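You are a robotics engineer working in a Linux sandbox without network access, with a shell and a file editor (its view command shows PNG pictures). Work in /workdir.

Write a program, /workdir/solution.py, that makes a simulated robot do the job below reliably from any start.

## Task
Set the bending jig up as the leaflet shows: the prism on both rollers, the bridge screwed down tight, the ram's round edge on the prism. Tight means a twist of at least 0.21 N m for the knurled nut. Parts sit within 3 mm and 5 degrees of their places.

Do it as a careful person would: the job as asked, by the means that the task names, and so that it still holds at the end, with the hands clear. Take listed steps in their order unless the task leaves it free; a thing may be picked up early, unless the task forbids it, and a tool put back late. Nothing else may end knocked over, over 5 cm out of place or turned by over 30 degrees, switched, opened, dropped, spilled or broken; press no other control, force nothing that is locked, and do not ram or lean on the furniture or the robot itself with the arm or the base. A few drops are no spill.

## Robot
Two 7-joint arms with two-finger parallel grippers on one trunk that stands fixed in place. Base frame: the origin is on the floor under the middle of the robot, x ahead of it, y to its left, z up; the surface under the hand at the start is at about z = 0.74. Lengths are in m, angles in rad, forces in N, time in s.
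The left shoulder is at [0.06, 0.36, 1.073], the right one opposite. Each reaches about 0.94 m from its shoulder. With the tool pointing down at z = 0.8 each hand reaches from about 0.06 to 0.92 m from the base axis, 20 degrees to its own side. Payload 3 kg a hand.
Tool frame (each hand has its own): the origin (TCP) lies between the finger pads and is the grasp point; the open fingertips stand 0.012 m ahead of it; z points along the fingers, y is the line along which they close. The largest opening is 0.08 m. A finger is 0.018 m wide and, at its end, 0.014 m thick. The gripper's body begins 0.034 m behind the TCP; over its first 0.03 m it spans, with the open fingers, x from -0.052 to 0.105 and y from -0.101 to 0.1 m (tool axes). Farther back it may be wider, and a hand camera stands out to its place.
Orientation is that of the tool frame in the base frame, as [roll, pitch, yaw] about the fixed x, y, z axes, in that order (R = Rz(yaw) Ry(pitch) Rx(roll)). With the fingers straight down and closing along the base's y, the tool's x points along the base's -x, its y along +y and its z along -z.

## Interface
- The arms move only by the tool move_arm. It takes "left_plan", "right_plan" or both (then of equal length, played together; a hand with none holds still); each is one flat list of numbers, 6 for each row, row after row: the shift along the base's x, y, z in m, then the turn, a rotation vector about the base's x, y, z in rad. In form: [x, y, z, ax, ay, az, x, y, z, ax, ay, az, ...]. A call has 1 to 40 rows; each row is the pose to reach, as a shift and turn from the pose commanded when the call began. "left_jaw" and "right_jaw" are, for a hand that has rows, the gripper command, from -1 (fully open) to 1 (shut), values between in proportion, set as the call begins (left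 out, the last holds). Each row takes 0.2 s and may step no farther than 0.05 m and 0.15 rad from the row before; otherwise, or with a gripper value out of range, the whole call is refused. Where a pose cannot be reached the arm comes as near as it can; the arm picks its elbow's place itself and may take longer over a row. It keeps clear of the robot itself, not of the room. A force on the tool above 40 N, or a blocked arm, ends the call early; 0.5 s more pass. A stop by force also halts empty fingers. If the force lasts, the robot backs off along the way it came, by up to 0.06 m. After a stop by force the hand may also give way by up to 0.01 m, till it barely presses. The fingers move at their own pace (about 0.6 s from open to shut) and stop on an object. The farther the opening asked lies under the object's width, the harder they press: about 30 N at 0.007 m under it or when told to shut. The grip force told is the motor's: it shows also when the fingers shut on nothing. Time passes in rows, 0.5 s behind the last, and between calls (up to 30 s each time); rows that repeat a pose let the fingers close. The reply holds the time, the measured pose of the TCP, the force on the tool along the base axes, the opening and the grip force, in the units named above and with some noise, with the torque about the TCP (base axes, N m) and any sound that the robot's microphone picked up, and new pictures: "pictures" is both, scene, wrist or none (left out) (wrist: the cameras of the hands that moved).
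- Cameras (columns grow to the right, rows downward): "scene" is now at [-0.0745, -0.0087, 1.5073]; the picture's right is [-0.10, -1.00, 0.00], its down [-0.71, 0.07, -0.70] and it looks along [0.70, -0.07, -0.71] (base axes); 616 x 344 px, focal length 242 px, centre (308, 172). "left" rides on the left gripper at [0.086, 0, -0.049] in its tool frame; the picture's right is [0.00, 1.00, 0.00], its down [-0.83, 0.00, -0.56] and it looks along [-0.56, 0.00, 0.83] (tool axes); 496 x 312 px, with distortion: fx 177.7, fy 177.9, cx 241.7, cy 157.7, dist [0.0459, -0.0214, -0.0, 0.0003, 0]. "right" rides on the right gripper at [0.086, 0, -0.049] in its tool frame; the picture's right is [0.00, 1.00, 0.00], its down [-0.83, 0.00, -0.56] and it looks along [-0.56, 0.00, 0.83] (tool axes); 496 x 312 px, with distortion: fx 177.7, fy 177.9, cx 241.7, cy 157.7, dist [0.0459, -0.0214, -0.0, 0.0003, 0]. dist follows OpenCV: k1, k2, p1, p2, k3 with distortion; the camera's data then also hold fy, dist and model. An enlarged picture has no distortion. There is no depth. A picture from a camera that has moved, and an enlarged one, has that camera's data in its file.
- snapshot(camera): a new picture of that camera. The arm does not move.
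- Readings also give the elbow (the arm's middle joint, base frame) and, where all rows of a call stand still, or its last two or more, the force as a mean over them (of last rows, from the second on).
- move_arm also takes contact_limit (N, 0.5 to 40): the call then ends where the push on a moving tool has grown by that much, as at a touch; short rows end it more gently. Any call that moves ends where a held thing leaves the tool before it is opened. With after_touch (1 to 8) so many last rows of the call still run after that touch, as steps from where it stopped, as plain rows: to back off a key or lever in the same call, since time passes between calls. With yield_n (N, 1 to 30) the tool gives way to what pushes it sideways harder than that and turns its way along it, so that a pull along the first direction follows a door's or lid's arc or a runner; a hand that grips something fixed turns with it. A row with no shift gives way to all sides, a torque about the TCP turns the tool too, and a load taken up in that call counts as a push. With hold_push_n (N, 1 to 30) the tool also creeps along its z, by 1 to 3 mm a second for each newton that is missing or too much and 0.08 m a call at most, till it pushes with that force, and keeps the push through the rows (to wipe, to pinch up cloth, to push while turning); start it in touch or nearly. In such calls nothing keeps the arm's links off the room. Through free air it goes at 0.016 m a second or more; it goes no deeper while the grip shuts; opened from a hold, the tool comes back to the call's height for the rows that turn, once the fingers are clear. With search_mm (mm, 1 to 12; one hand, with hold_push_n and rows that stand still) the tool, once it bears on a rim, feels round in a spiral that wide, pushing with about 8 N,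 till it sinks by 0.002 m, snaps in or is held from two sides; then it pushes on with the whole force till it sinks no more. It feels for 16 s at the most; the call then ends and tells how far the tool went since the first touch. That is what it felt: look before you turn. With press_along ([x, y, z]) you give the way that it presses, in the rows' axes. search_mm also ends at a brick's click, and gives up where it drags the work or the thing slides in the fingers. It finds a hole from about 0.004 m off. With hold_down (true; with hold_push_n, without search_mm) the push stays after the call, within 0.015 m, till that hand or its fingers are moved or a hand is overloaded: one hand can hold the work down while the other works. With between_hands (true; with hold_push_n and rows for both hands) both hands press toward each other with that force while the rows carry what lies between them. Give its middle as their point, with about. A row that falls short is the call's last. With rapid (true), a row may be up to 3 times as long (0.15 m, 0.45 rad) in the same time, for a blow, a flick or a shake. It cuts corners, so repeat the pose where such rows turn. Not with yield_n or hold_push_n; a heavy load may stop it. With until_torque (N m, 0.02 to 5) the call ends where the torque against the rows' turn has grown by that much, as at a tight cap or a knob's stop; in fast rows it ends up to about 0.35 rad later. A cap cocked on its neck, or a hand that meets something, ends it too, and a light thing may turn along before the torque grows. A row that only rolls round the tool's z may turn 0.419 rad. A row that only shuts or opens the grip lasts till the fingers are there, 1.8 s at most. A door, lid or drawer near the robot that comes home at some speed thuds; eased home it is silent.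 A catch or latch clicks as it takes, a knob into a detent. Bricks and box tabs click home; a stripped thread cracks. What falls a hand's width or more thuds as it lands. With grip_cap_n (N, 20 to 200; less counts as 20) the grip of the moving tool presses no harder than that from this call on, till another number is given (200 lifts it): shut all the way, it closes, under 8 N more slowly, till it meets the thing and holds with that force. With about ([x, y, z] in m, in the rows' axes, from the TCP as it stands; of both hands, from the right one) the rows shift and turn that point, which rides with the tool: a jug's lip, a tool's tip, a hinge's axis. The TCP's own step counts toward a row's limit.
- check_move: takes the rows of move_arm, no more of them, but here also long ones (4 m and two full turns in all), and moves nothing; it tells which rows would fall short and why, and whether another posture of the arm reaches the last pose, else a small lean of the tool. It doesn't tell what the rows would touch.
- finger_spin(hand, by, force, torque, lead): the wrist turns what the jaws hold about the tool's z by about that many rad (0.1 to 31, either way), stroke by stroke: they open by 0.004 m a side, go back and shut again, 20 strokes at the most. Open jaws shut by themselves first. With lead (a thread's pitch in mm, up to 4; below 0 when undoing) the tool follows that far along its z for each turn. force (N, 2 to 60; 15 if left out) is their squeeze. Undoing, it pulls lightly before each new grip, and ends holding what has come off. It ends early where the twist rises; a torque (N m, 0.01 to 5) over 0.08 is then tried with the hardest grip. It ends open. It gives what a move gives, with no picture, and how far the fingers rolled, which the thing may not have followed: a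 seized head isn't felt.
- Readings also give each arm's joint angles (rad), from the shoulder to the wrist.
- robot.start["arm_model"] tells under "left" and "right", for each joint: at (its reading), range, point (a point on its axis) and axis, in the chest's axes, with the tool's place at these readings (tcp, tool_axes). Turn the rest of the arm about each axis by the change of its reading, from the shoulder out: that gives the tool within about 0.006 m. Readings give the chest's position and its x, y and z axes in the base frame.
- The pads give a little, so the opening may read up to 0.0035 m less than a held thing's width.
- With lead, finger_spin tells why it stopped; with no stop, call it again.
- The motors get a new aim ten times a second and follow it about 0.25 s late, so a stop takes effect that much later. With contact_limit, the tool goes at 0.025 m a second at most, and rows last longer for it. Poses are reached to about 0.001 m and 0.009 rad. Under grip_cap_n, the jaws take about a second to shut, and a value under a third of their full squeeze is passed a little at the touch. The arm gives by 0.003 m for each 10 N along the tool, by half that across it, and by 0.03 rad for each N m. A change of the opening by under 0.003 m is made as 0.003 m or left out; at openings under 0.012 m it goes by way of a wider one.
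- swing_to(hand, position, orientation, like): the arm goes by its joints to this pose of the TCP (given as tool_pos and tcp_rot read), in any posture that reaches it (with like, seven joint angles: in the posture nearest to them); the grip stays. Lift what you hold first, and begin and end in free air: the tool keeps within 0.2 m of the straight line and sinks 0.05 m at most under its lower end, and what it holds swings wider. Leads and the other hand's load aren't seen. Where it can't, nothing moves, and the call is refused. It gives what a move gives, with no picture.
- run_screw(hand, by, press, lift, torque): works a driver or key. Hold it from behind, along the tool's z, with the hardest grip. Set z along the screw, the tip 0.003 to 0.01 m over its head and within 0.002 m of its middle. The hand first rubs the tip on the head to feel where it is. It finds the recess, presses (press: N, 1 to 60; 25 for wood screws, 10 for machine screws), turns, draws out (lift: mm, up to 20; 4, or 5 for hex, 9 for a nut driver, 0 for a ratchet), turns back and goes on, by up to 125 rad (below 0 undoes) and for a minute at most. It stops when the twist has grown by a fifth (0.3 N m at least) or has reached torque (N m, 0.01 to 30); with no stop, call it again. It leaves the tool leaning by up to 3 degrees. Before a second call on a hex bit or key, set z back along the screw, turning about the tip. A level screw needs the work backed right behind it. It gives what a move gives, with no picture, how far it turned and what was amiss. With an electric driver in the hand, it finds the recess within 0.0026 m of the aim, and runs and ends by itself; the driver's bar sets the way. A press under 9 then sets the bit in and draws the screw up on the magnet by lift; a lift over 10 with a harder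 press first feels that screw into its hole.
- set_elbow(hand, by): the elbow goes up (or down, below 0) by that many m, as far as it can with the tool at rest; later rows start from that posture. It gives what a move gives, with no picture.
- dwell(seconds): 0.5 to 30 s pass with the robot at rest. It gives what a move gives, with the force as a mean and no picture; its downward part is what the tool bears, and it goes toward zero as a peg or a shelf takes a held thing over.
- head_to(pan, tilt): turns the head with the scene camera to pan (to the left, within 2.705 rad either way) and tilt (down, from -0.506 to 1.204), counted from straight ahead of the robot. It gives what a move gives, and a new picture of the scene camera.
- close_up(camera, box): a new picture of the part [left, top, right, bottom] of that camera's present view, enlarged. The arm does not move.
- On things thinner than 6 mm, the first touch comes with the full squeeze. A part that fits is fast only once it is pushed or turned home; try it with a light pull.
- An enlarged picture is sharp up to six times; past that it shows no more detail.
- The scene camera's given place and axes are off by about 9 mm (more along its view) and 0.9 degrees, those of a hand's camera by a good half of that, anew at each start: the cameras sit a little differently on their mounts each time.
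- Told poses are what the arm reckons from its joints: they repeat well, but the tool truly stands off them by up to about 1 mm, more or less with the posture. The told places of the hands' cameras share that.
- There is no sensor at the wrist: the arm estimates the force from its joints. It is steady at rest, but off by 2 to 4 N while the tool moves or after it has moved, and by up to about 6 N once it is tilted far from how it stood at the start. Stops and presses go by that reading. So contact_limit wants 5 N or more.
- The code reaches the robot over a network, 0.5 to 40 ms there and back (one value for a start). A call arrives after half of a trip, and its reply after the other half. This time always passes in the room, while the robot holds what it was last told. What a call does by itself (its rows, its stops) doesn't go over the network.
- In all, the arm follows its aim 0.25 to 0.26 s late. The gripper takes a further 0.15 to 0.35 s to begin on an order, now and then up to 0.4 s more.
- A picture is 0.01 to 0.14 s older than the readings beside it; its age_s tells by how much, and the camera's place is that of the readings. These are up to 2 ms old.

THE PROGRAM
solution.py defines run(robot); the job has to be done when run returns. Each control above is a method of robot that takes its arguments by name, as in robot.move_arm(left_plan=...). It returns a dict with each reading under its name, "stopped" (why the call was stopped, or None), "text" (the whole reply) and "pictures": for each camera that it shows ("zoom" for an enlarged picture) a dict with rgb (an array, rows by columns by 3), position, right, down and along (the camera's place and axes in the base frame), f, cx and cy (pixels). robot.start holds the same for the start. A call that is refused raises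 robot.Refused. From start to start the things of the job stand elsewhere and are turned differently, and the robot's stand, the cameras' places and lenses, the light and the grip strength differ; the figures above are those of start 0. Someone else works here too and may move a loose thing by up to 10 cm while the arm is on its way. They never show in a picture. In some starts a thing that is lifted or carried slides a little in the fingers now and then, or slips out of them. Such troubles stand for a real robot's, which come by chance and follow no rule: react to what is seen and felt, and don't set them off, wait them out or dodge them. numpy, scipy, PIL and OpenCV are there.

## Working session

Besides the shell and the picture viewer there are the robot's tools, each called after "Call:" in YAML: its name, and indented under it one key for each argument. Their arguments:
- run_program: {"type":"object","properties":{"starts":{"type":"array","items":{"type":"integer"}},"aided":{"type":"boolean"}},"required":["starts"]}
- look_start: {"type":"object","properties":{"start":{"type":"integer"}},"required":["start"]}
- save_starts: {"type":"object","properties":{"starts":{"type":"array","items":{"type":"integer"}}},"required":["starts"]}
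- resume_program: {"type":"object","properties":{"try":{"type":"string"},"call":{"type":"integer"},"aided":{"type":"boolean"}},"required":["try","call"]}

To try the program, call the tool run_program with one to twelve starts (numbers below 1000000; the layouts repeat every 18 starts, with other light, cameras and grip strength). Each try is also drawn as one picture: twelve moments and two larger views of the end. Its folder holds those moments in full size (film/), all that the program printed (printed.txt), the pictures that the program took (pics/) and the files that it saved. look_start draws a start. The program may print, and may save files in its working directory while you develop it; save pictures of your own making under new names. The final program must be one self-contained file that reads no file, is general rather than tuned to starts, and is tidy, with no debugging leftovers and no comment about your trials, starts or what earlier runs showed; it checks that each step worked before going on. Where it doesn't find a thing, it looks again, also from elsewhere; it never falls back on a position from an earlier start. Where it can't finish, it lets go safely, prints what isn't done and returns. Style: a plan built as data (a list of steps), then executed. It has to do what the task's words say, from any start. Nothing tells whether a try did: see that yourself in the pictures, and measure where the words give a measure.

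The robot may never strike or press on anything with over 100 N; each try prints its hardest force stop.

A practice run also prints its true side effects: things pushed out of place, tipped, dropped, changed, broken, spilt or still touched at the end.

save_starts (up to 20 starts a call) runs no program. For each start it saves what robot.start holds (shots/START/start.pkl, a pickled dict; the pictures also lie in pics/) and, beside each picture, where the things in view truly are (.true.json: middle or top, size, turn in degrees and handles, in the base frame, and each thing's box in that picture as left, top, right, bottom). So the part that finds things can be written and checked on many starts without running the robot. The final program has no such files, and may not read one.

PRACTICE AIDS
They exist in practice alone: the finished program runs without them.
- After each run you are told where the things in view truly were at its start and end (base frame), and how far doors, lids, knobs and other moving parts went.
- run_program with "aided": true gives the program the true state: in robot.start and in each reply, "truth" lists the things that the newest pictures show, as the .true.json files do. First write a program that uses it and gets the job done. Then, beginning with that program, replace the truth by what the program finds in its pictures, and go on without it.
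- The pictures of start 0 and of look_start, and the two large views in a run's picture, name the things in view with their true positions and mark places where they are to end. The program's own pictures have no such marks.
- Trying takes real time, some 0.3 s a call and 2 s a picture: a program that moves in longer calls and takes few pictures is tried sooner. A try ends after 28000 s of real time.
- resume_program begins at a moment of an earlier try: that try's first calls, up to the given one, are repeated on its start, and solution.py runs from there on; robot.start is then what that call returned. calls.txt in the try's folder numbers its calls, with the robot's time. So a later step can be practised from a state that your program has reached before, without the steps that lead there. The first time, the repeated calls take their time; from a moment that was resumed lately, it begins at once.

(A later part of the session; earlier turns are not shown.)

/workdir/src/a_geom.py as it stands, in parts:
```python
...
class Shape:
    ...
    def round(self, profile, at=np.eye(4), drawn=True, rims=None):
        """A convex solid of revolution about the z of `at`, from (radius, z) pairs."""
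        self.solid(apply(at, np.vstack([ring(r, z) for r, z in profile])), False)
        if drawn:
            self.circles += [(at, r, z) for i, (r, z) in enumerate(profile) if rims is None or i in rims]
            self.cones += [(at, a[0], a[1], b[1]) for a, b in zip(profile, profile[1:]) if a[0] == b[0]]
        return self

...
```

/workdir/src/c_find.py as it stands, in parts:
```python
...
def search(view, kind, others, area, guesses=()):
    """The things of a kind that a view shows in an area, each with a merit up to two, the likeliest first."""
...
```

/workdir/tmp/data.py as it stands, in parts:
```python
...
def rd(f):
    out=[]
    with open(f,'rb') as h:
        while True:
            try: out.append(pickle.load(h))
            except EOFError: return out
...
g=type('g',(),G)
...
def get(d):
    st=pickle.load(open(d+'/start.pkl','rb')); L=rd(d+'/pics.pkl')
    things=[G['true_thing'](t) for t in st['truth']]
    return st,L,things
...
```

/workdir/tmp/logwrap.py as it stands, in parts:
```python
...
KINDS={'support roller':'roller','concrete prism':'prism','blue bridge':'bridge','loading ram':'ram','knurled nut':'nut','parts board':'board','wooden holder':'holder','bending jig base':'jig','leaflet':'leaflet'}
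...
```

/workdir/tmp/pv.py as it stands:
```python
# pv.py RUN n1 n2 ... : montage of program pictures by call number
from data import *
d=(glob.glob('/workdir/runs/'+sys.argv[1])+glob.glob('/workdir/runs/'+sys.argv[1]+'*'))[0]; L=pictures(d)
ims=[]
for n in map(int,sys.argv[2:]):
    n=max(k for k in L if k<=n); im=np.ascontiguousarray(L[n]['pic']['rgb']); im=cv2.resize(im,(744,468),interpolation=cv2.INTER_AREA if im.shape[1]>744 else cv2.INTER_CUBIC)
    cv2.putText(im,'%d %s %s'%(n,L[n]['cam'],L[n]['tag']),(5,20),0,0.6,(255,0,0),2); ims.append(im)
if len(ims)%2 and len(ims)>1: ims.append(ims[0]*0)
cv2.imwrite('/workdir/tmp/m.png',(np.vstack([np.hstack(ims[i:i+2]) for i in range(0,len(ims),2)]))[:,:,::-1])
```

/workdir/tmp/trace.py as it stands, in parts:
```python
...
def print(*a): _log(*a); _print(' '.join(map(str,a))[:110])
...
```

View /workdir/tmp/m.png

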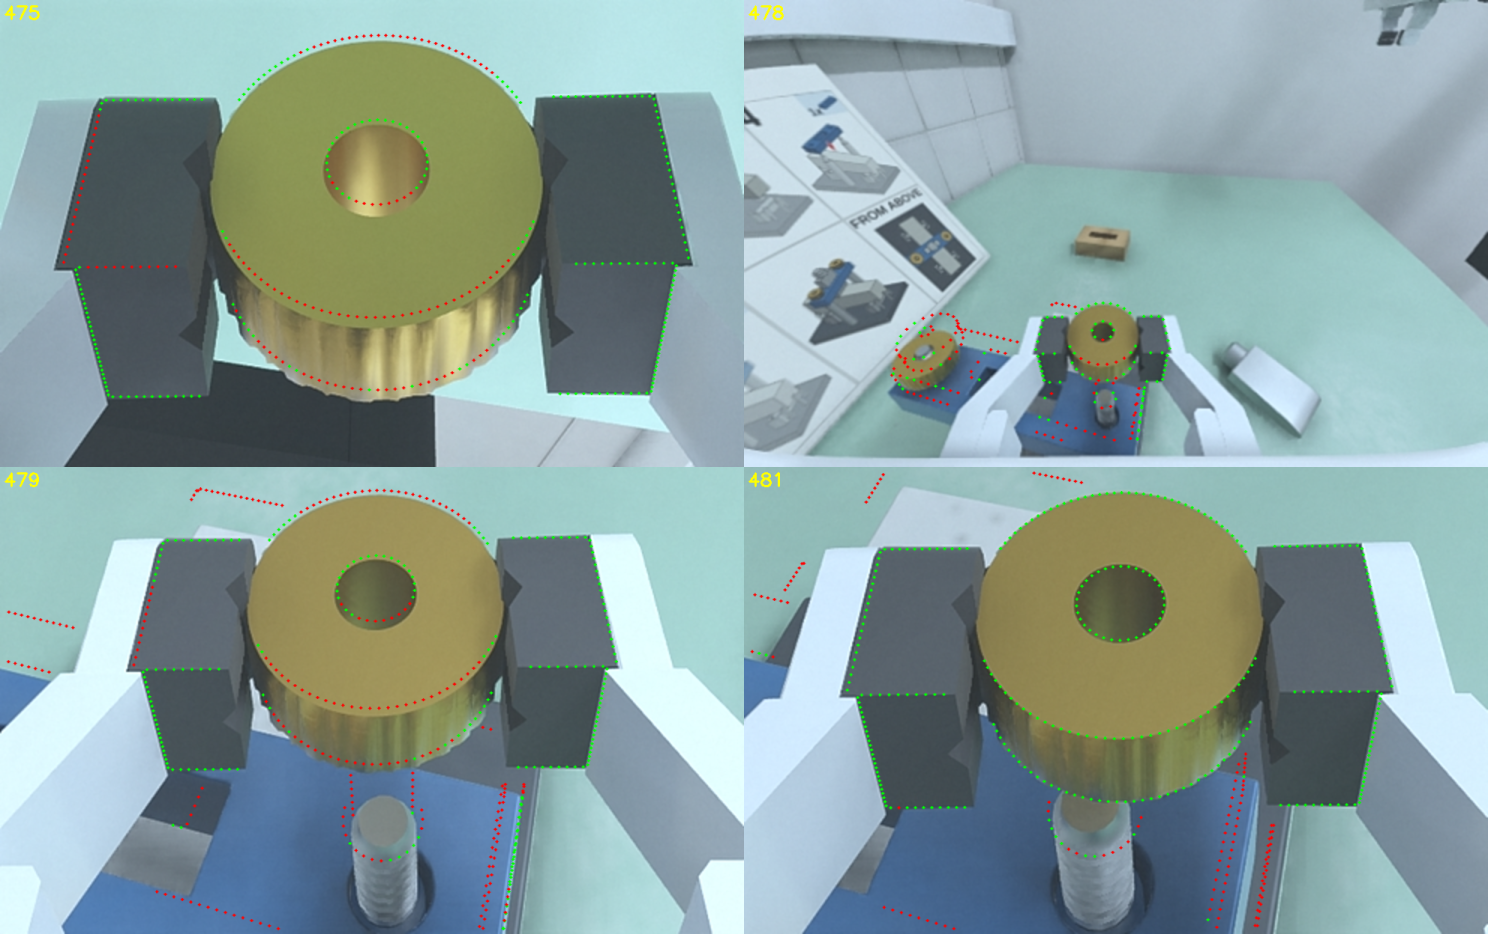

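```bash
cd /workdir && sed -n 1,60p runs/021_start41/trace.txt | cut -c1-250; sed -n 143,186p runs/021_start53/trace.txt | cut -c1-250
```

```text
   0    0 ===== find the things
   3    6 survey 
      jig [769.6, 2.0, 810.0] yaw 91 tilt 0 err [11.6, 12.0, 0.0] tilt 0
      leaflet [1063.3, -6.0, 872.5] yaw 93 tilt 0  
   9   17 calibrate [0.76 0.79 0.78] mount [5.4, -2.7, 6.3, -0.1, -0.3, -0.1] jig jig [759.9, -8.7, 810.0] yaw -90 tilt 0 err [1.9, 1.3, 0.0] tilt 0 
  16   39 calibrate [0.82 0.78 0.83] mount [-6.1, -0.5, 8.7, 0.0, 0.1, 0.1] jig jig [757.2, -10.2, 810.0] yaw -90 tilt 0 err [-0.8, -0.2, 0.0] tilt 0 
  18   49 calibrate [0.85] mount [1.8, 1.0, -2.0, -0.3, 0.6, 0.3] jig jig [757.2, -10.2, 810.0] yaw -90 tilt 0 err [-0.8, -0.2, 0.0] tilt 0 
  24   49 survey 
      leaflet [1038.0, -21.9, 872.5] yaw 93 tilt 0 
      board [804.9, 189.8, 750.0] yaw -92 tilt 0 
      holder [796.1, -299.9, 754.0] yaw 90 tilt 0 
      prism [626.6, -277.9, 760.0] yaw 96 tilt 0 err [3.6, -1.9, 0.0] tilt 0
      bridge [877.3, -118.6, 749.0] yaw 8 tilt 0 err [-0.7, 0.4, 0.0] tilt 0
      ram [591.0, -122.7, 749.7] yaw -36 tilt 84 err [1.0, -1.7, -0.3] tilt 84
      nut [604.8, 183.0, 747.5] yaw 0 tilt 0 err [-1.2, -1.0, 0.5] tilt 0
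      nut [654.4, 11.2, 747.5] yaw 0 tilt 0 err [0.4, -0.8, 0.5] tilt 0
      roller [767.9, 162.3, 760.7] yaw 87 tilt 0 err [-1.1, -0.7, -0.3] tilt 90
      roller [770.9, 223.6, 760.7] yaw 87 tilt 0 err [-3.1, -0.4, -0.3] tilt 90 (cpu 14)
  24   49 ===== bring the parts within reach
  24   49 choose_grip left [768.9, 164.3, 769.2] yaw -4 lean 5 > [756.5, -58.7, 788.1] yaw 0 lean 11 op 30 {} 
  24   49 choose_grip left [771.2, 224.4, 769.2] yaw -4 lean 5 > [756.5, -58.7, 788.1] yaw 0 lean 11 op 30 {} 
  24   49 choose_grip left [769.6, 164.3, 769.2] yaw -4 lean 0 > [757.2, 39.8, 788.3] yaw 0 lean 0 op 30 {} 
  24   49 choose_grip left [771.9, 224.4, 769.2] yaw -4 lean 0 > [757.2, 39.8, 788.3] yaw 0 lean 0 op 30 {} 
  24   49 choose_grip right [627.7, -307.0, 768.0] yaw 94 lean 0 > [757.3, -41.2, 812.5] yaw 90 lean 0 op 60 {} 
  24   49 choose_grip NONE 
  24   49 study > 
  27   73  measure True [0.77] bridge [876.7, -119.3, 749.1] yaw 8 tilt 0 err [-1.3, -0.3, 0.1] tilt 0 
  30   76  measure True [0.66, 0.92] bridge [876.8, -119.9, 749.1] yaw 8 tilt 0 err [-1.2, -0.9, 0.1] tilt 0 
  30   76 study done 
  30   76 choose_grip NONE 
  30   76 choose_grip NONE 
  30   76 choose_slide right [885.7, -152.5, 774.4] yaw 15 lean 20 by [-0.028 -0.106  0.   ] 
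  33   80  measure True [0.76, 0.66, 0.74] bridge [877.0, -119.7, 749.1] yaw 8 tilt 0 err [-1.0, -0.7, 0.1] tilt 0 
  33   80 hover True 
  33   80 slide > 
  38   88  measure True [0.83] bridge [914.7, -70.5, 749.1] yaw 1 tilt 0 err [-0.3, -0.5, 0.1] tilt 0 
  38   88 slide done 
  38   88 choose_grip NONE 
  38   88 choose_grip NONE 
  38   88 choose_slide NONE 
  38   88 choose_grip left [603.8, 184.5, 756.9] yaw -15 lean 10 > [804.2, -9.5, 887.4] yaw -30 lean 10 op 48 {} 
  38   88 choose_grip right [651.6, 11.3, 756.9] yaw 30 lean 10 > [804.2, -10.8, 887.4] yaw 30 lean 10 op 48 {} 
  38   88 choose_grip left [605.0, 184.2, 755.0] yaw -15 lean 0 > [709.2, -10.2, 885.5] yaw -30 lean 0 op 48 {} 
  38   88 choose_grip right [652.3, 11.7, 755.0] yaw 30 lean 5 > [708.9, -10.4, 885.5] yaw 30 lean 5 op 48 {} 
  38   88 choose_grip right [608.6, -132.5, 755.3] yaw 143 lean 1 > [757.2, -13.7, 889.1] yaw -90 lean 85 op 64 {} 
  38   88 ===== lay the right roller in its saddle
  38   88 choose_grip left [771.2, 224.4, 769.2] yaw -4 lean 5 > [756.5, -58.7, 788.1] yaw 0 lean 11 op 30 {} 
  42  101  measure True [0.93] roller [775.3, 224.8, 760.8] yaw 86 tilt 0 err [1.3, 0.8, -0.2] tilt 90 
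  42  101 hover True 
  45  106  measure True [0.88, 1.0] roller [775.9, 224.8, 761.7] yaw 86 tilt 1 err [1.9, 0.8, 0.7] tilt 90 
  49  110  measure_load [0.99] [0.5, -0.1, 13.1, -124.6, -124.8, 5.5] err [2.3, 1.2, 0.0] tilt 90 
  49  110 take True gap 8.9 
  52  114   measure_load [0.93] [0.5, -0.1, 13.0, -124.6, -124.6, 5.6] err [1.9, 1.5, 0.8] tilt 90 
  52  114   measure_jig [0.91, 0.69] d [0.3, -0.1, 1.1, 0.1, 0.1, 0.0] err [1.7, 0.9, 1.1] tilt 0 tool [759.3, -57.0, 812.7] yaw 1 lean 11 
  54  116   measure_load [1.0] [0.5, -0.1, 13.0, -124.6, -124.7, 5.5] err [2.6, 1.3, 0.8] tilt 91 
  54  116   measure_jig [0.9, 0.66] d [0.3, -0.0, 1.4, 0.1, 0.1, 0.0] err [1.8, 0.9, 1.4] tilt 0 tool [758.9, -57.2, 801.7] yaw 1 lean 12 
  55  118  aim [759.4, -57.6, 789.0] yaw 1 lean 11 
  57  121 insert [759.4, -58.2, 788.9] yaw 0 lean 11 F [-3.3  3.   5.1] 
  62  126  measure_jig [0.72, 0.96] d [0.1, 0.2, 1.0, 0.2, 0.1, 0.0] err [1.9, 1.1, 1.0] tilt 0 tool [760.2, -57.5, 835.4] yaw 0 lean 11 
  62  126  misfit 1.5 mm 0.5 deg [ 0.1 -0.6 -1.3] sup [1.0, 0.91] 
 223  349 follow_nut [0.96] h -0.1 d [0.9 2.1] 
 229  357 stroke turn 1.4 met 0.1 grip 33.6 
 232  359  measure_jig [0.8, 1.0] d [-0.3, 0.5, 0.6, -0.0, 0.0, 0.0] err [1.3, 0.1, 0.6] tilt 0 tool [657.7, -7.6, 919.2] yaw -7 lean 0 
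 232  359  misfit 0.3 mm 1.4 deg [ 0.2 -0.   0.3] sup [0.97, 0.97] 
 232  359 inspect True 
 232  359 ===== set a nut on the near post
 232  359 choose_grip left [687.7, 277.9, 768.5] yaw -11 lean 15 > [558.5, -7.0, 884.0] yaw -45 lean 55 op 48 {} 
 235  365  measure True [0.99] nut [696.3, 280.2, 751.7] yaw -0 tilt 44 err [1.3, 0.2, 0.7] tilt 43 
 235  365 hover False 
 235  365 choose_grip left [696.4, 282.0, 762.2] yaw -11 lean 16 > [556.1, -4.7, 885.7] yaw -45 lean 55 op 48 {} 
 238  375  measure True [0.99, 0.99] nut [696.0, 280.3, 751.6] yaw 0 tilt 46 err [1.0, 0.3, 0.6] tilt 43 
 238  375 hover True 
 241  386  measure True [0.99, 1.0, 0.99] nut [696.4, 280.1, 751.5] yaw 1 tilt 44 err [1.4, 0.1, 0.5] tilt 43 
 245  390  measure_load [1.0] [7.8, 0.0, 15.1, -16.5, -125.0, 8.3] err [1.4, 0.2, -0.1] tilt 45 
 245  390 take True gap 26.9 
 247  397   relax [ 0.028  0.332  0.068  1.97   0.253  0.689 -0.274] 
set a nut on the near post: the left arm has no clear way
 247  397 recover > 
 248  400  set_down > 
   [250 t=413] STOP stopped in row 20 (left hand): the force on the tool changed by as much as was asked; the 
 250  413  move False {'contact_limit': 8.0} rows 63 at [697.1, 280.5, 762.5] yaw -10 lean 14 short 22.5 mm 0.00 F [ 0.7 -1.4  1.2] T [0.09 0.   0.14] q [-0.    0.73  0.12  1.93  0.31  0.34 -0.38] 
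 256  426  check_jig [0.75, 1.0, 1.0, 0.48, 0.76, 0.75] jig [598.0, -9.6, 810.0] yaw -90 tilt 0 err [-10.0, 0.4, 0.0] tilt 0 
 259  426  survey 
      board [613.8, 222.7, 750.0] yaw -91 tilt 0 err [1.8, 0.7, 0.0] tilt 0
      holder [641.8, -298.0, 754.0] yaw 90 tilt 0 err [-1.2, 2.0, 0.0] tilt 0
      ram [505.8, -362.6, 749.7] yaw -119 tilt 84 err [-3.2, 3.4, -0.3] tilt 84
      nut [697.5, 280.1, 751.8] yaw -0 tilt 45 err [2.5, 1.1, 0.8] tilt 44 
 259  426 recover done (cpu 9)
 259  426 ===== set a nut on the near post
 259  426 choose_grip left [697.8, 281.9, 762.2] yaw -11 lean 15 > [544.8, -4.4, 885.7] yaw -45 lean 55 op 48 {} 
 262  445  measure True [0.99] nut [695.7, 279.0, 751.6] yaw 0 tilt 46 err [0.7, -0.0, 0.6] tilt 44 
 262  445 hover True 
 265  455  measure True [0.99, 0.97] nut [696.1, 278.9, 751.7] yaw -0 tilt 45 err [1.1, -0.1, 0.7] tilt 44 
 269  460  measure_load [1.0] [7.2, 0.3, 14.6, -16.0, -125.4, 9.4] err [2.1, -0.2, 0.0] tilt 45 
 269  460 take True gap 26.9 
 272  465   measure_load [1.0] [6.8, 0.3, 14.8, -16.0, -125.5, 9.4] err [1.0, -0.6, 0.4] tilt 0 
set a nut on the near post: the jig doesn't show where it stood
 272  465 recover > 
 273  468  set_down > 
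   [274 t=472] STOP stopped in row 14 (left hand): the force on the tool changed by as much as was asked; the 
 274  472  move False {'contact_limit': 8.0} rows 51 at [545.0, -6.2, 894.6] yaw -45 lean 54 short 154.6 mm 0.00 F [-0.3 -2.6 -2. ] T [ 0.14 -0.03  0.37] q [ 0.6   0.36  0.06  2.12  2.78  0.29 -2.88] 
   [275 t=473] HEARD thud
 279  480  check_jig [0.82, 0.0, 0.0, 0.87, 0.95, 0.94] jig [598.0, -9.6, 810.0] yaw -90 tilt 0 err [-10.0, 0.4, 0.0] tilt 0 
 304  536  survey 
```

```bash
cd /workdir && sed -n 96,168p runs/021_start50/trace.txt | cut -c1-200 | grep -v "^      [bhprn][ooraiu][almt]"; grep -n "bridge" runs/021_start48/trace.txt | cut -c1-200; cd tmp; python3 pv.py 021_start50 140 171 174 186
```

```text
 115  195 inspect True 
 115  195 ===== set the bridge on the posts
 115  195 choose_grip right [441.1, -279.6, 756.0] yaw 15 lean 0 > [708.6, 40.2, 860.9] yaw 0 lean 0 op 52 {} 
 119  205  measure True [0.88] bridge [439.4, -280.9, 749.0] yaw -75 tilt 0 err [0.4, -0.9, 0.0] tilt 0 
 119  205 hover True 
 122  209  measure True [0.85, 0.9] bridge [439.7, -280.8, 749.1] yaw -75 tilt 0 err [0.7, -0.8, 0.1] tilt 0 
 126  214  measure_load [0.91] [-0.2, -0.0, 16.2, 127.5, -127.0, -0.1] err [0.4, -0.5, -0.4] tilt 0 
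 126  214 take True gap 31.9 
   [127 t=216] STOP stopped in row 7 (right hand): the held thing left the tool; the commanded pose is now the
   [127 t=216] HEARD thud
 127  216   move False {} rows 15 at [514.5, -191.8, 913.8] yaw 11 lean 0 short 300.7 mm 0.19 F [-2.   1.  -1.6] T [-0.11 -0.35 -0.11] q [ 0.23  0.07  0.12  2.44 -0.02  0.63  0.18] 
set the bridge on the posts: the right arm stopped on its way (stopped in row 7 (right hand): the held thing left the tool; the commanded pose is now the measured one)
 127  216 recover > 
 131  222  check_jig [0.87, 1.0, 1.0, 1.0] jig [708.1, 38.5, 810.0] yaw -90 tilt 0 err [0.1, -1.5, 0.0] tilt 0 
 135  222  survey 
      bridge [480.9, -237.4, 749.0] yaw 101 tilt 0 err [-0.1, 0.6, 0.0] tilt 0
 135  222 recover done (cpu 15)
 135  222 ===== set the bridge on the posts
 135  222 choose_grip right [480.9, -237.4, 756.0] yaw 11 lean 0 > [708.1, 38.5, 860.3] yaw -0 lean 0 op 52 {} 
 138  241  measure True [0.86] bridge [480.8, -238.3, 749.0] yaw 102 tilt 0 err [-0.2, -0.3, 0.0] tilt 0 
 138  241 hover True 
 141  245  measure True [0.87, 0.89] bridge [481.1, -238.2, 749.0] yaw 102 tilt 0 err [0.1, -0.2, 0.0] tilt 0 
 145  250  measure_load [0.92] [-0.4, -0.1, 15.8, -126.9, -127.6, -0.1] err [1.3, -0.3, -0.3] tilt 0 
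 145  250 take True gap 31.9 
   [146 t=252] STOP stopped in row 4 (right hand): the held thing left the tool; the commanded pose is now the
 146  252   move False {} rows 13 at [485.0, -232.8, 911.9] yaw 11 lean 0 short 351.0 mm 0.20 F [-2.3 -0.4 -2.7] T [ 0.21 -0.33 -0.15] q [ 0.16 -0.03  0.13  2.58  0.    0.59  0.09] 
set the bridge on the posts: the right arm stopped on its way (stopped in row 4 (right hand): the held thing left the tool; the commanded pose is now the measured one)
 146  252 recover > 
 150  257  check_jig [0.88, 1.0, 1.0, 1.0] jig [708.1, 38.5, 810.0] yaw -90 tilt 0 err [0.1, -1.5, 0.0] tilt 0 
 154  257  survey 
      bridge [485.6, -237.5, 749.0] yaw 120 tilt 0 err [5.6, 0.5, -7.0] tilt 90
 154  257 recover done (cpu 16)
 154  257 ===== set the bridge on the posts
 154  257 choose_grip right [485.6, -237.5, 756.0] yaw 30 lean 0 > [708.1, 38.5, 860.3] yaw -0 lean 0 op 52 {} 
set the bridge on the posts: the bridge isn't where it was
 156  278 recover > 
 159  286  check_jig [0.71, 1.0, 1.0, 0.69] jig [708.1, 38.5, 810.0] yaw -90 tilt 0 err [0.1, -1.5, 0.0] tilt 0 
 170  309  survey 
      bridge [478.7, -249.6, 749.0] yaw 121 tilt 0 err [-1.3, -11.6, -7.0] tilt 90 (cpu 14)
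 170  309 recover done (cpu 17)
 170  309 ===== set the bridge on the posts
 170  309 choose_grip right [478.7, -249.6, 756.0] yaw 31 lean 0 > [708.6, 40.2, 860.3] yaw 0 lean 0 op 52 {} 
 174  317  measure False [0.13] bridge [478.7, -249.6, 749.0] yaw 121 tilt 0 err [-1.3, -11.6, -7.0] tilt 90 
set the bridge on the posts: the bridge doesn't show well
 174  317 recover > 
 177  326  check_jig [0.87, 1.0, 1.0, 1.0] jig [708.1, 38.5, 810.0] yaw -90 tilt 0 err [0.1, -1.5, 0.0] tilt 0 
 188  347  survey 
      bridge [478.9, -249.9, 749.0] yaw 122 tilt 0 err [-1.1, -11.9, -7.0] tilt 90 (cpu 12)
 188  347 recover done (cpu 15)
 188  347 ===== set the bridge on the posts
 188  347 choose_grip right [478.9, -249.9, 756.0] yaw 32 lean 0 > [708.6, 40.2, 860.3] yaw 0 lean 0 op 52 {} 
set the bridge on the posts: the bridge isn't where it was
Not done: set the bridge on the posts; set a nut on the far post; screw the far nut tight; set a nut on the near post; screw the near nut tight; stand the ram on the prism; take the hands clear
13:      bridge [696.9, -141.1, 749.0] yaw 58 tilt 0 err [2.9, -1.1, 0.0] tilt 0
62:      bridge [696.9, -141.1, 749.0] yaw 58 tilt 0 err [2.9, -1.1, 0.0] tilt 0
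125: 136  246 ===== set the bridge on the posts
127: 139  252  measure True [0.86] bridge [695.2, -141.5, 749.1] yaw 58 tilt 0 err [1.2, -1.5, 0.1] tilt 0 
129: 142  257  measure True [0.81, 0.94] bridge [695.5, -141.8, 749.0] yaw 58 tilt 0 err [1.5, -1.8, 0.0] tilt 0 
132:set the bridge on the posts: the bridge didn't come up (stopped in row 7 (right hand): the held thing left the tool; the commanded pose is now the measured one)
141:      bridge [690.0, -161.8, 749.0] yaw 60 tilt 0 err [11.0, 0.2, -7.0] tilt 90 (cpu 13)
143: 155  274 ===== set the bridge on the posts
145:set the bridge on the posts: the bridge isn't where it was
154:      bridge [684.0, -156.9, 749.0] yaw 54 tilt 0 err [5.0, 5.1, -7.0] tilt 90 (cpu 13)
156: 181  341 ===== set the bridge on the posts
158:set the bridge on the posts: the bridge isn't where it was
168: 212  398 ===== set the bridge on the posts
169:set the bridge on the posts: no bridge is in sight
179: 240  447 ===== set the bridge on the posts
180:set the bridge on the posts: no bridge is in sight
181:Not done: set the bridge on the posts; set a nut on the far post; screw the far nut tight; set a nut on the near post; screw the near nut tight; stand the ram on the prism; take the hands clear
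```

View /workdir/tmp/m.png

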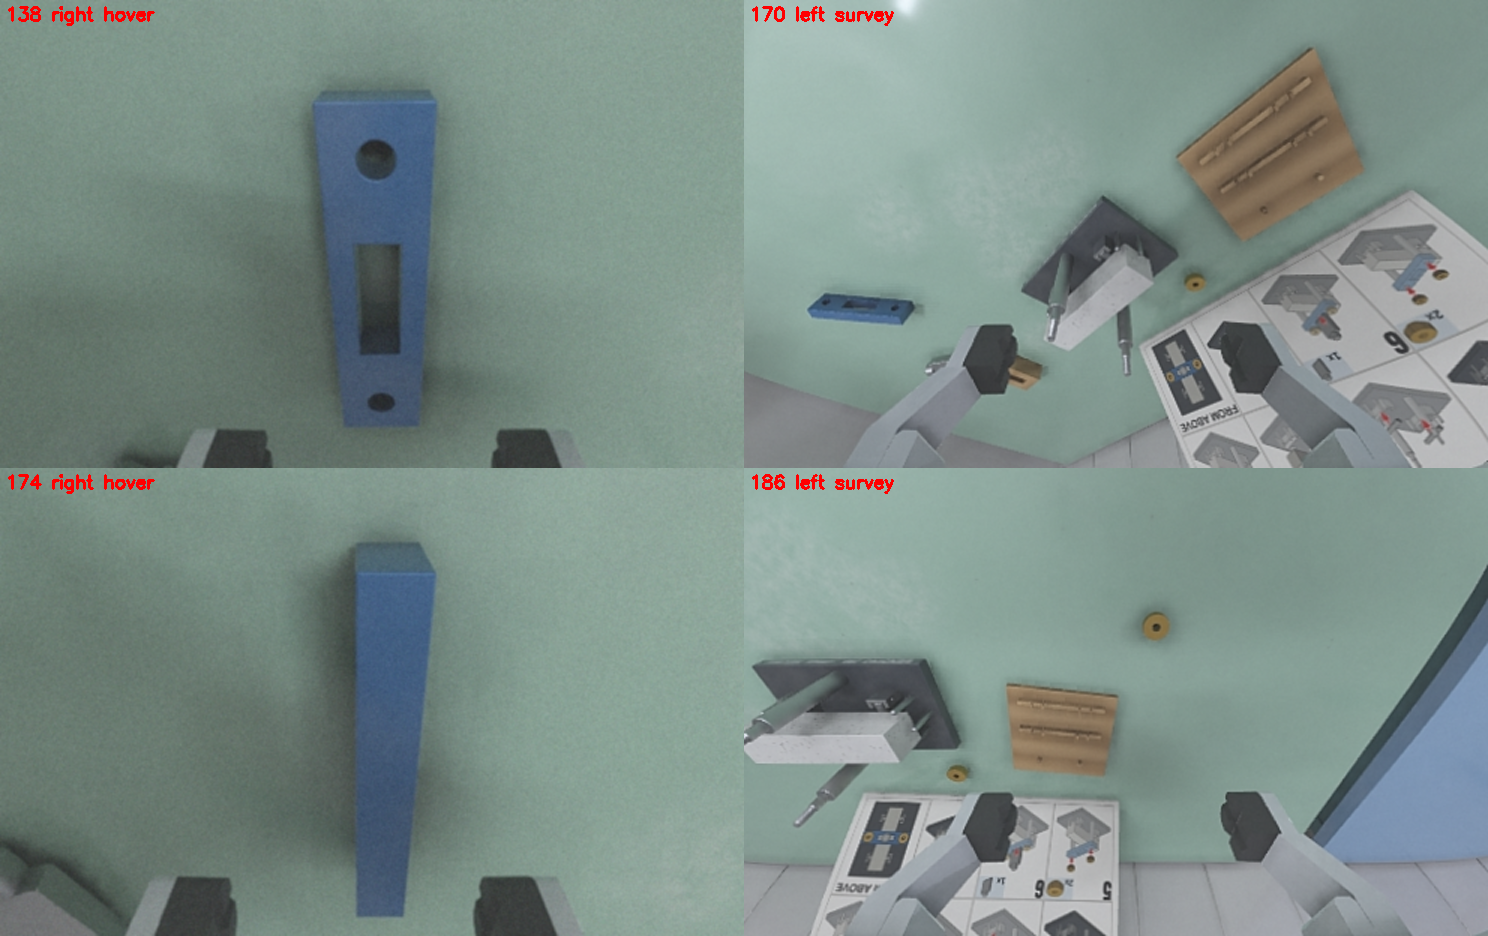

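```bash
cd /workdir/tmp && cat > drops.py <<'E'
from data import *
for d in sorted(sum([glob.glob('/workdir/runs/%s*'%a) for a in sys.argv[1:]],[])):
    if not os.path.exists(d+'/trace.txt'): continue
    L=open(d+'/trace.txt').read().split('\n'); meta=None
    for i,l in enumerate(L):
        m=re.match(r'\s+\[(\d+) t=\d+\] STOP.*left the tool',l)
        if not m: continue
        n=int(m[1]); meta=meta or [{k:e[k] for k in('n','cam','truth')} for e in rd(d+'/pics.pkl')]
        step=[x for x in L[:i] if '=====' in x][-1].split('=====')[1]
        at=next((re.search(r'at (\[.*?\])',x)[1] for x in L[i:i+4] if 'move False' in x),'')
        kind=next((k for k in('bridge','prism','nut','ram','roller') if re.search('(the|a) (right |left )?%s'%k,step[:22])),None)
        e=next((e for e in meta if e['n']>n and e['cam']=='scene'),None)
        tr=[(np.round(np.array(t['centre'])*1000).astype(int).tolist(),t['tilt']) for t in (e['truth'] or [] if e else []) if g.KINDS.get(t['name'])==kind and t['centre'][2]<0.868 and abs(t['centre'][2]-0.78)>0.0008]
        print(os.path.basename(d),n,kind,at,tr)
E
python3 drops.py 017 018 019 020 021
```

```text
020_start12 348 ram [826.3, -321.0, 813.4] [([823, -367, 750], 84)]
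020_start16 342 ram [484.1, 23.9, 934.7] [([490, 54, 750], 84)]
020_start20 236 nut [652.2, 329.4, 809.5] [([651, 329, 751], 44)]
020_start27 35 roller [701.0, 284.0, 890.1] [([699, 342, 761], 90), ([700, 282, 761], 90)]
020_start3 84 prism [536.2, -160.7, 940.0] [([529, -151, 760], 0)]
020_start3 357 ram [490.9, -32.1, 990.5] [([407, -61, 750], 84)]
021_start36 123 bridge [751.8, -203.6, 794.4] [([751, -205, 749], 0)]
021_start40 380 ram [764.5, -221.8, 990.1] [([795, -321, 750], 84)]
021_start42 87 prism [616.7, -71.0, 806.9] [([624, -101, 760], 0)]
021_start42 155 nut [696.0, 7.5, 912.4] [([845, 143, 750], 38), ([486, 104, 747], 0)]
021_start42 173 nut [485.8, 104.7, 801.1] [([845, 143, 750], 38), ([487, 105, 747], 0)]
021_start48 49 roller [579.9, 282.6, 814.9] [([581, 281, 761], 90), ([570, 221, 761], 90)]
021_start48 145 bridge [695.5, -140.9, 814.4] [([679, -162, 756], 90)]
021_start5 66 roller [766.9, 104.5, 890.0] [([774, 224, 761], 90), ([769, 163, 761], 90)]
021_start5 259 nut [592.5, 118.6, 913.2] [([654, 12, 747], 0), ([518, 88, 747], 180)]
021_start5 458 nut [519.8, 83.5, 791.0] [([511, 82, 754], 90)]
021_start50 127 bridge [514.5, -191.8, 913.8] [([481, -238, 749], 0)]
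021_start50 146 bridge [485.0, -232.8, 911.9] [([480, -238, 756], 90)]
```

```bash
cd /workdir && sed -n 60,175p runs/021_start5/trace.txt | cut -c1-200 | grep -v "^      [bhpn][ooraiu][almit]"; cd tmp; python3 pv.py 021_start5 74 76 77 142 145 146
```

```text
  54  118 choose_grip left [771.3, 163.8, 769.2] yaw -6 lean 5 > [756.8, -59.0, 788.1] yaw 1 lean 11 op 30 {} 
  58  129  measure True [0.88] roller [770.1, 163.6, 760.7] yaw 86 tilt 0 err [1.1, 0.6, -0.3] tilt 90 
  58  129 hover True 
  61  133  measure True [1.0] roller [770.2, 164.6, 760.6] yaw 87 tilt 0 err [1.2, 1.6, -0.4] tilt 90 
  65  138  measure_load [1.0] [-0.2, -0.1, 13.7, -124.8, -124.8, 5.3] err [1.6, 1.4, -0.6] tilt 90 
  65  138 take True gap 8.7 
   [66 t=140] STOP stopped in row 4 (left hand): the held thing left the tool; the commanded pose is now the 
  66  140   move False {} rows 13 at [766.9, 104.5, 890.0] yaw -2 lean 6 short 180.8 mm 0.13 F [-0.3  1.   0.6] T [ 0.08 -0.01 -0.25] q [ 0.48  0.79 -0.18  1.39  0.2   0.88  0.2 ] 
lay the right roller in its saddle: the left arm stopped on its way (stopped in row 4 (left hand): the held thing left the tool; the commanded pose is now the measured one)
  66  140 recover > 
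  70  148  check_jig [0.86] jig [757.5, -10.5, 810.0] yaw -90 tilt 0 err [-0.5, -0.5, 0.0] tilt 0 
  77  148  survey 
      ram [587.1, -119.8, 749.7] yaw -37 tilt 84 err [-2.9, 1.2, -0.3] tilt 84
      roller [779.7, 225.4, 760.7] yaw 85 tilt 0 err [5.7, 1.4, -0.3] tilt 90
      roller [955.3, -48.9, 745.0] yaw 0 tilt 0 err [186.3, -211.9, -16.0] tilt 90 (cpu 13)
  77  148 recover done (cpu 15)
  77  148 ===== lay the right roller in its saddle
  77  148 choose_grip left [778.9, 225.4, 769.2] yaw -5 lean 5 > [756.8, -59.0, 788.1] yaw 1 lean 11 op 30 {} 
  80  170  measure True [0.88] roller [777.4, 224.8, 761.3] yaw 86 tilt 7 err [3.4, 0.8, 0.3] tilt 90 
  80  170 hover False 
  80  170 choose_grip left [777.0, 224.9, 769.8] yaw -4 lean 3 > [760.0, -60.6, 788.2] yaw 1 lean 10 op 30 {} 
  83  172  measure True [0.93, 0.89] roller [775.2, 225.0, 760.7] yaw 87 tilt 1 err [1.2, 1.0, -0.3] tilt 90 
  83  172 hover True 
  86  176  measure True [1.0] roller [774.0, 226.3, 760.9] yaw 87 tilt 1 err [0.0, 2.3, -0.1] tilt 90 
  90  181  measure_load [0.97] [-0.3, 0.0, 14.6, -122.2, -122.4, 10.2] err [1.5, 2.6, -1.2] tilt 89 
  90  181 take True gap 8.7 
  93  185   measure_load [0.93] [-0.2, 0.1, 14.4, -123.1, -123.2, 8.6] err [3.0, 3.4, 1.0] tilt 90 
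  93  185   measure_jig [0.87, 0.73] d [-3.4, -1.4, 0.8, 0.0, -0.3, 0.1] err [1.3, 3.1, 0.8] tilt 0 tool [758.7, -59.2, 814.0] yaw 2 lean 14 
  95  188   measure_load [0.89] [-0.3, 0.0, 14.4, -123.2, -123.4, 8.3] err [2.7, 3.7, 1.2] tilt 89 
  95  188   measure_jig [0.92, 0.67] d [-3.5, -1.3, 1.1, -0.1, -0.3, 0.1] err [1.6, 3.2, 1.1] tilt 0 tool [757.3, -55.7, 803.2] yaw 2 lean 13 
  96  190  aim [758.0, -55.4, 790.2] yaw 2 lean 13 
   [98 t=193] STOP stopped in row 9 (left hand): the force on the tool changed by as much as was asked; the c
  98  193  move False {'contact_limit': 8.0} rows 9 at [758.9, -55.0, 790.5] yaw 2 lean 13 short 4.5 mm 0.01 F [1.  1.2 1.5] T [-0.07  0.19 -0.23] q [ 0.59  1.15 -0.11  1.03  0.26  0.76  0.42] 
  98  193 insert [758.9, -55.0, 790.5] yaw 2 lean 13 F [1.  1.2 1.5] 
 103  198  measure_jig [0.71, 0.95] d [-2.5, -1.2, 0.4, 0.1, -0.6, 0.1] err [1.4, 2.5, 0.4] tilt 0 tool [758.6, -55.8, 840.8] yaw 2 lean 13 
 103  198  misfit 0.3 mm 0.7 deg [-0.2 -0.2  0.1] sup [0.96, 0.85] 
 103  198 inspect True 
 103  198 ===== lay the left roller in its saddle
 103  198 choose_grip NONE 
 103  198 study > 
 107  210  measure True [0.58] roller [951.4, 73.8, 745.1] yaw 3 tilt 0 err [182.4, -89.2, -15.9] tilt 90 
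 110  212  measure True [0.82] roller [949.2, 151.3, 745.1] yaw 3 tilt 0 err [180.2, -11.7, -15.9] tilt 90 
 110  212 study done 
 110  212 choose_grip NONE 
 110  212 choose_grip NONE 
 110  212 choose_slide NONE 
lay the left roller in its saddle: the roller can't be taken where it lies
 110  212 recover > 
 114  222  check_jig [0.87, 0.9] jig [756.3, -8.0, 810.0] yaw -90 tilt 0 err [-1.7, 2.0, 0.0] tilt 0 
 120  222  survey 
      ram [586.8, -119.7, 749.7] yaw -37 tilt 84 err [-3.2, 1.3, -0.3] tilt 84
      roller [950.6, 151.1, 745.1] yaw 3 tilt 0 err [181.6, -11.9, -15.9] tilt 90 (cpu 13)
 120  222 recover done (cpu 16)
 120  222 ===== lay the left roller in its saddle
 120  222 choose_grip NONE 
 120  222 study > 
lay the left roller in its saddle: the roller isn't where it was
 122  243 recover > 
 125  250  check_jig [0.87, 0.9] jig [756.3, -8.0, 810.0] yaw -90 tilt 0 err [-1.7, 2.0, 0.0] tilt 0 
 136  269  survey 
      ram [586.8, -119.7, 749.7] yaw -37 tilt 84 err [-3.2, 1.3, -0.3] tilt 84
      roller [779.6, 166.3, 760.7] yaw 86 tilt 0 err [10.6, 3.3, -0.3] tilt 90 (cpu 15)
 136  269 recover done (cpu 18)
 136  269 ===== lay the left roller in its saddle
 136  269 choose_grip left [779.6, 166.3, 769.2] yaw -4 lean 0 > [758.8, 41.9, 788.3] yaw 1 lean 0 op 30 {} 
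 139  275  measure True [0.88] roller [769.5, 164.6, 760.6] yaw 86 tilt 0 err [0.5, 1.6, -0.4] tilt 90 
 139  275 hover False 
 139  275 choose_grip left [769.5, 164.6, 769.1] yaw -4 lean 0 > [758.8, 41.9, 788.3] yaw 1 lean 0 op 30 {} 
 142  276  measure True [0.87, 0.94] roller [769.4, 164.6, 760.6] yaw 86 tilt 0 err [0.4, 1.6, -0.4] tilt 90 
 142  276 hover True 
 145  281  measure True [0.63, 0.7, 0.75] roller [770.8, 164.7, 755.4] yaw 87 tilt 10 err [1.8, 1.7, -5.6] tilt 90 
 146  284 take False gap 29.9 
 146  284 choose_grip left [769.3, 164.7, 763.8] yaw -3 lean 10 > [758.8, 41.9, 788.3] yaw 1 lean 0 op 30 {} 
 149  285  measure True [0.66, 0.93, 0.77] roller [770.2, 165.0, 760.1] yaw 87 tilt 0 err [1.2, 2.0, -0.9] tilt 90 
 149  285 hover False 
 149  285 choose_grip left [770.2, 165.0, 768.6] yaw -3 lean 0 > [758.8, 41.9, 788.3] yaw 1 lean 0 op 30 {} 
 152  288  measure True [0.75, 0.77, 0.74] roller [770.1, 164.8, 756.0] yaw 87 tilt 9 err [1.1, 1.8, -5.0] tilt 90 
 152  288 hover False 
 152  288 choose_grip left [768.7, 164.8, 764.4] yaw -3 lean 9 > [758.8, 41.9, 788.3] yaw 1 lean 0 op 30 {} 
 155  290  measure True [0.95, 0.91, 0.88] roller [770.6, 164.5, 758.7] yaw 87 tilt 1 err [1.6, 1.5, -2.3] tilt 90 
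 155  290 hover False 
 155  290 choose_grip left [770.4, 164.5, 767.2] yaw -3 lean 1 > [758.8, 41.9, 788.3] yaw 1 lean 0 op 30 {} 
 158  292  measure True [0.9, 0.88, 0.88] roller [770.5, 164.4, 758.9] yaw 86 tilt 1 err [1.5, 1.4, -2.1] tilt 90 
 158  292 hover True 
 161  297  measure True [0.49, 0.57, 0.89] roller [772.0, 164.7, 753.7] yaw 88 tilt 12 err [3.0, 1.7, -7.3] tilt 90 
 162  299 take False gap 29.9 
 162  299 choose_grip left [771.7, 164.7, 762.2] yaw -2 lean 2 > [757.3, 41.8, 788.2] yaw -179 lean 10 op 30 {} 
 165  301  measure True [0.59, 0.99, 0.65] roller [769.6, 165.7, 760.5] yaw 86 tilt 0 err [0.6, 2.7, -0.5] tilt 90 
 165  301 hover False 
 165  301 choose_grip left [769.6, 165.7, 769.0] yaw -4 lean 0 > [758.8, 41.9, 788.3] yaw 1 lean 0 op 30 {} 
 168  303  measure True [0.99, 0.65, 0.52] roller [769.5, 165.7, 760.5] yaw 86 tilt 0 err [0.5, 2.7, -0.5] tilt 90 
 168  303 hover True 
 171  308  measure True [0.99] roller [769.6, 165.3, 760.7] yaw 86 tilt 1 err [0.6, 2.3, -0.3] tilt 90 
 175  313  measure_load [0.99] [-0.8, 0.0, 14.0, 127.1, 127.1, 0.3] err [1.9, 1.6, -1.0] tilt 90 
 175  313 take True gap 8.7 
 178  315   measure_load [0.94] [-0.7, 0.1, 13.8, 127.1, 127.2, 0.2] err [2.1, 2.2, -0.5] tilt 90 
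 178  315   measure_jig [0.86, 0.69] d [-0.0, 1.3, 0.0, -0.0, -0.3, -0.0] err [2.8, 2.2, 0.0] tilt 0 tool [757.5, 42.1, 813.4] yaw 1 lean 1 
 180  318   measure_load [0.95] [-0.8, 0.1, 13.9, 127.1, 127.2, 0.2] err [2.1, 3.0, -0.9] tilt 91 
```

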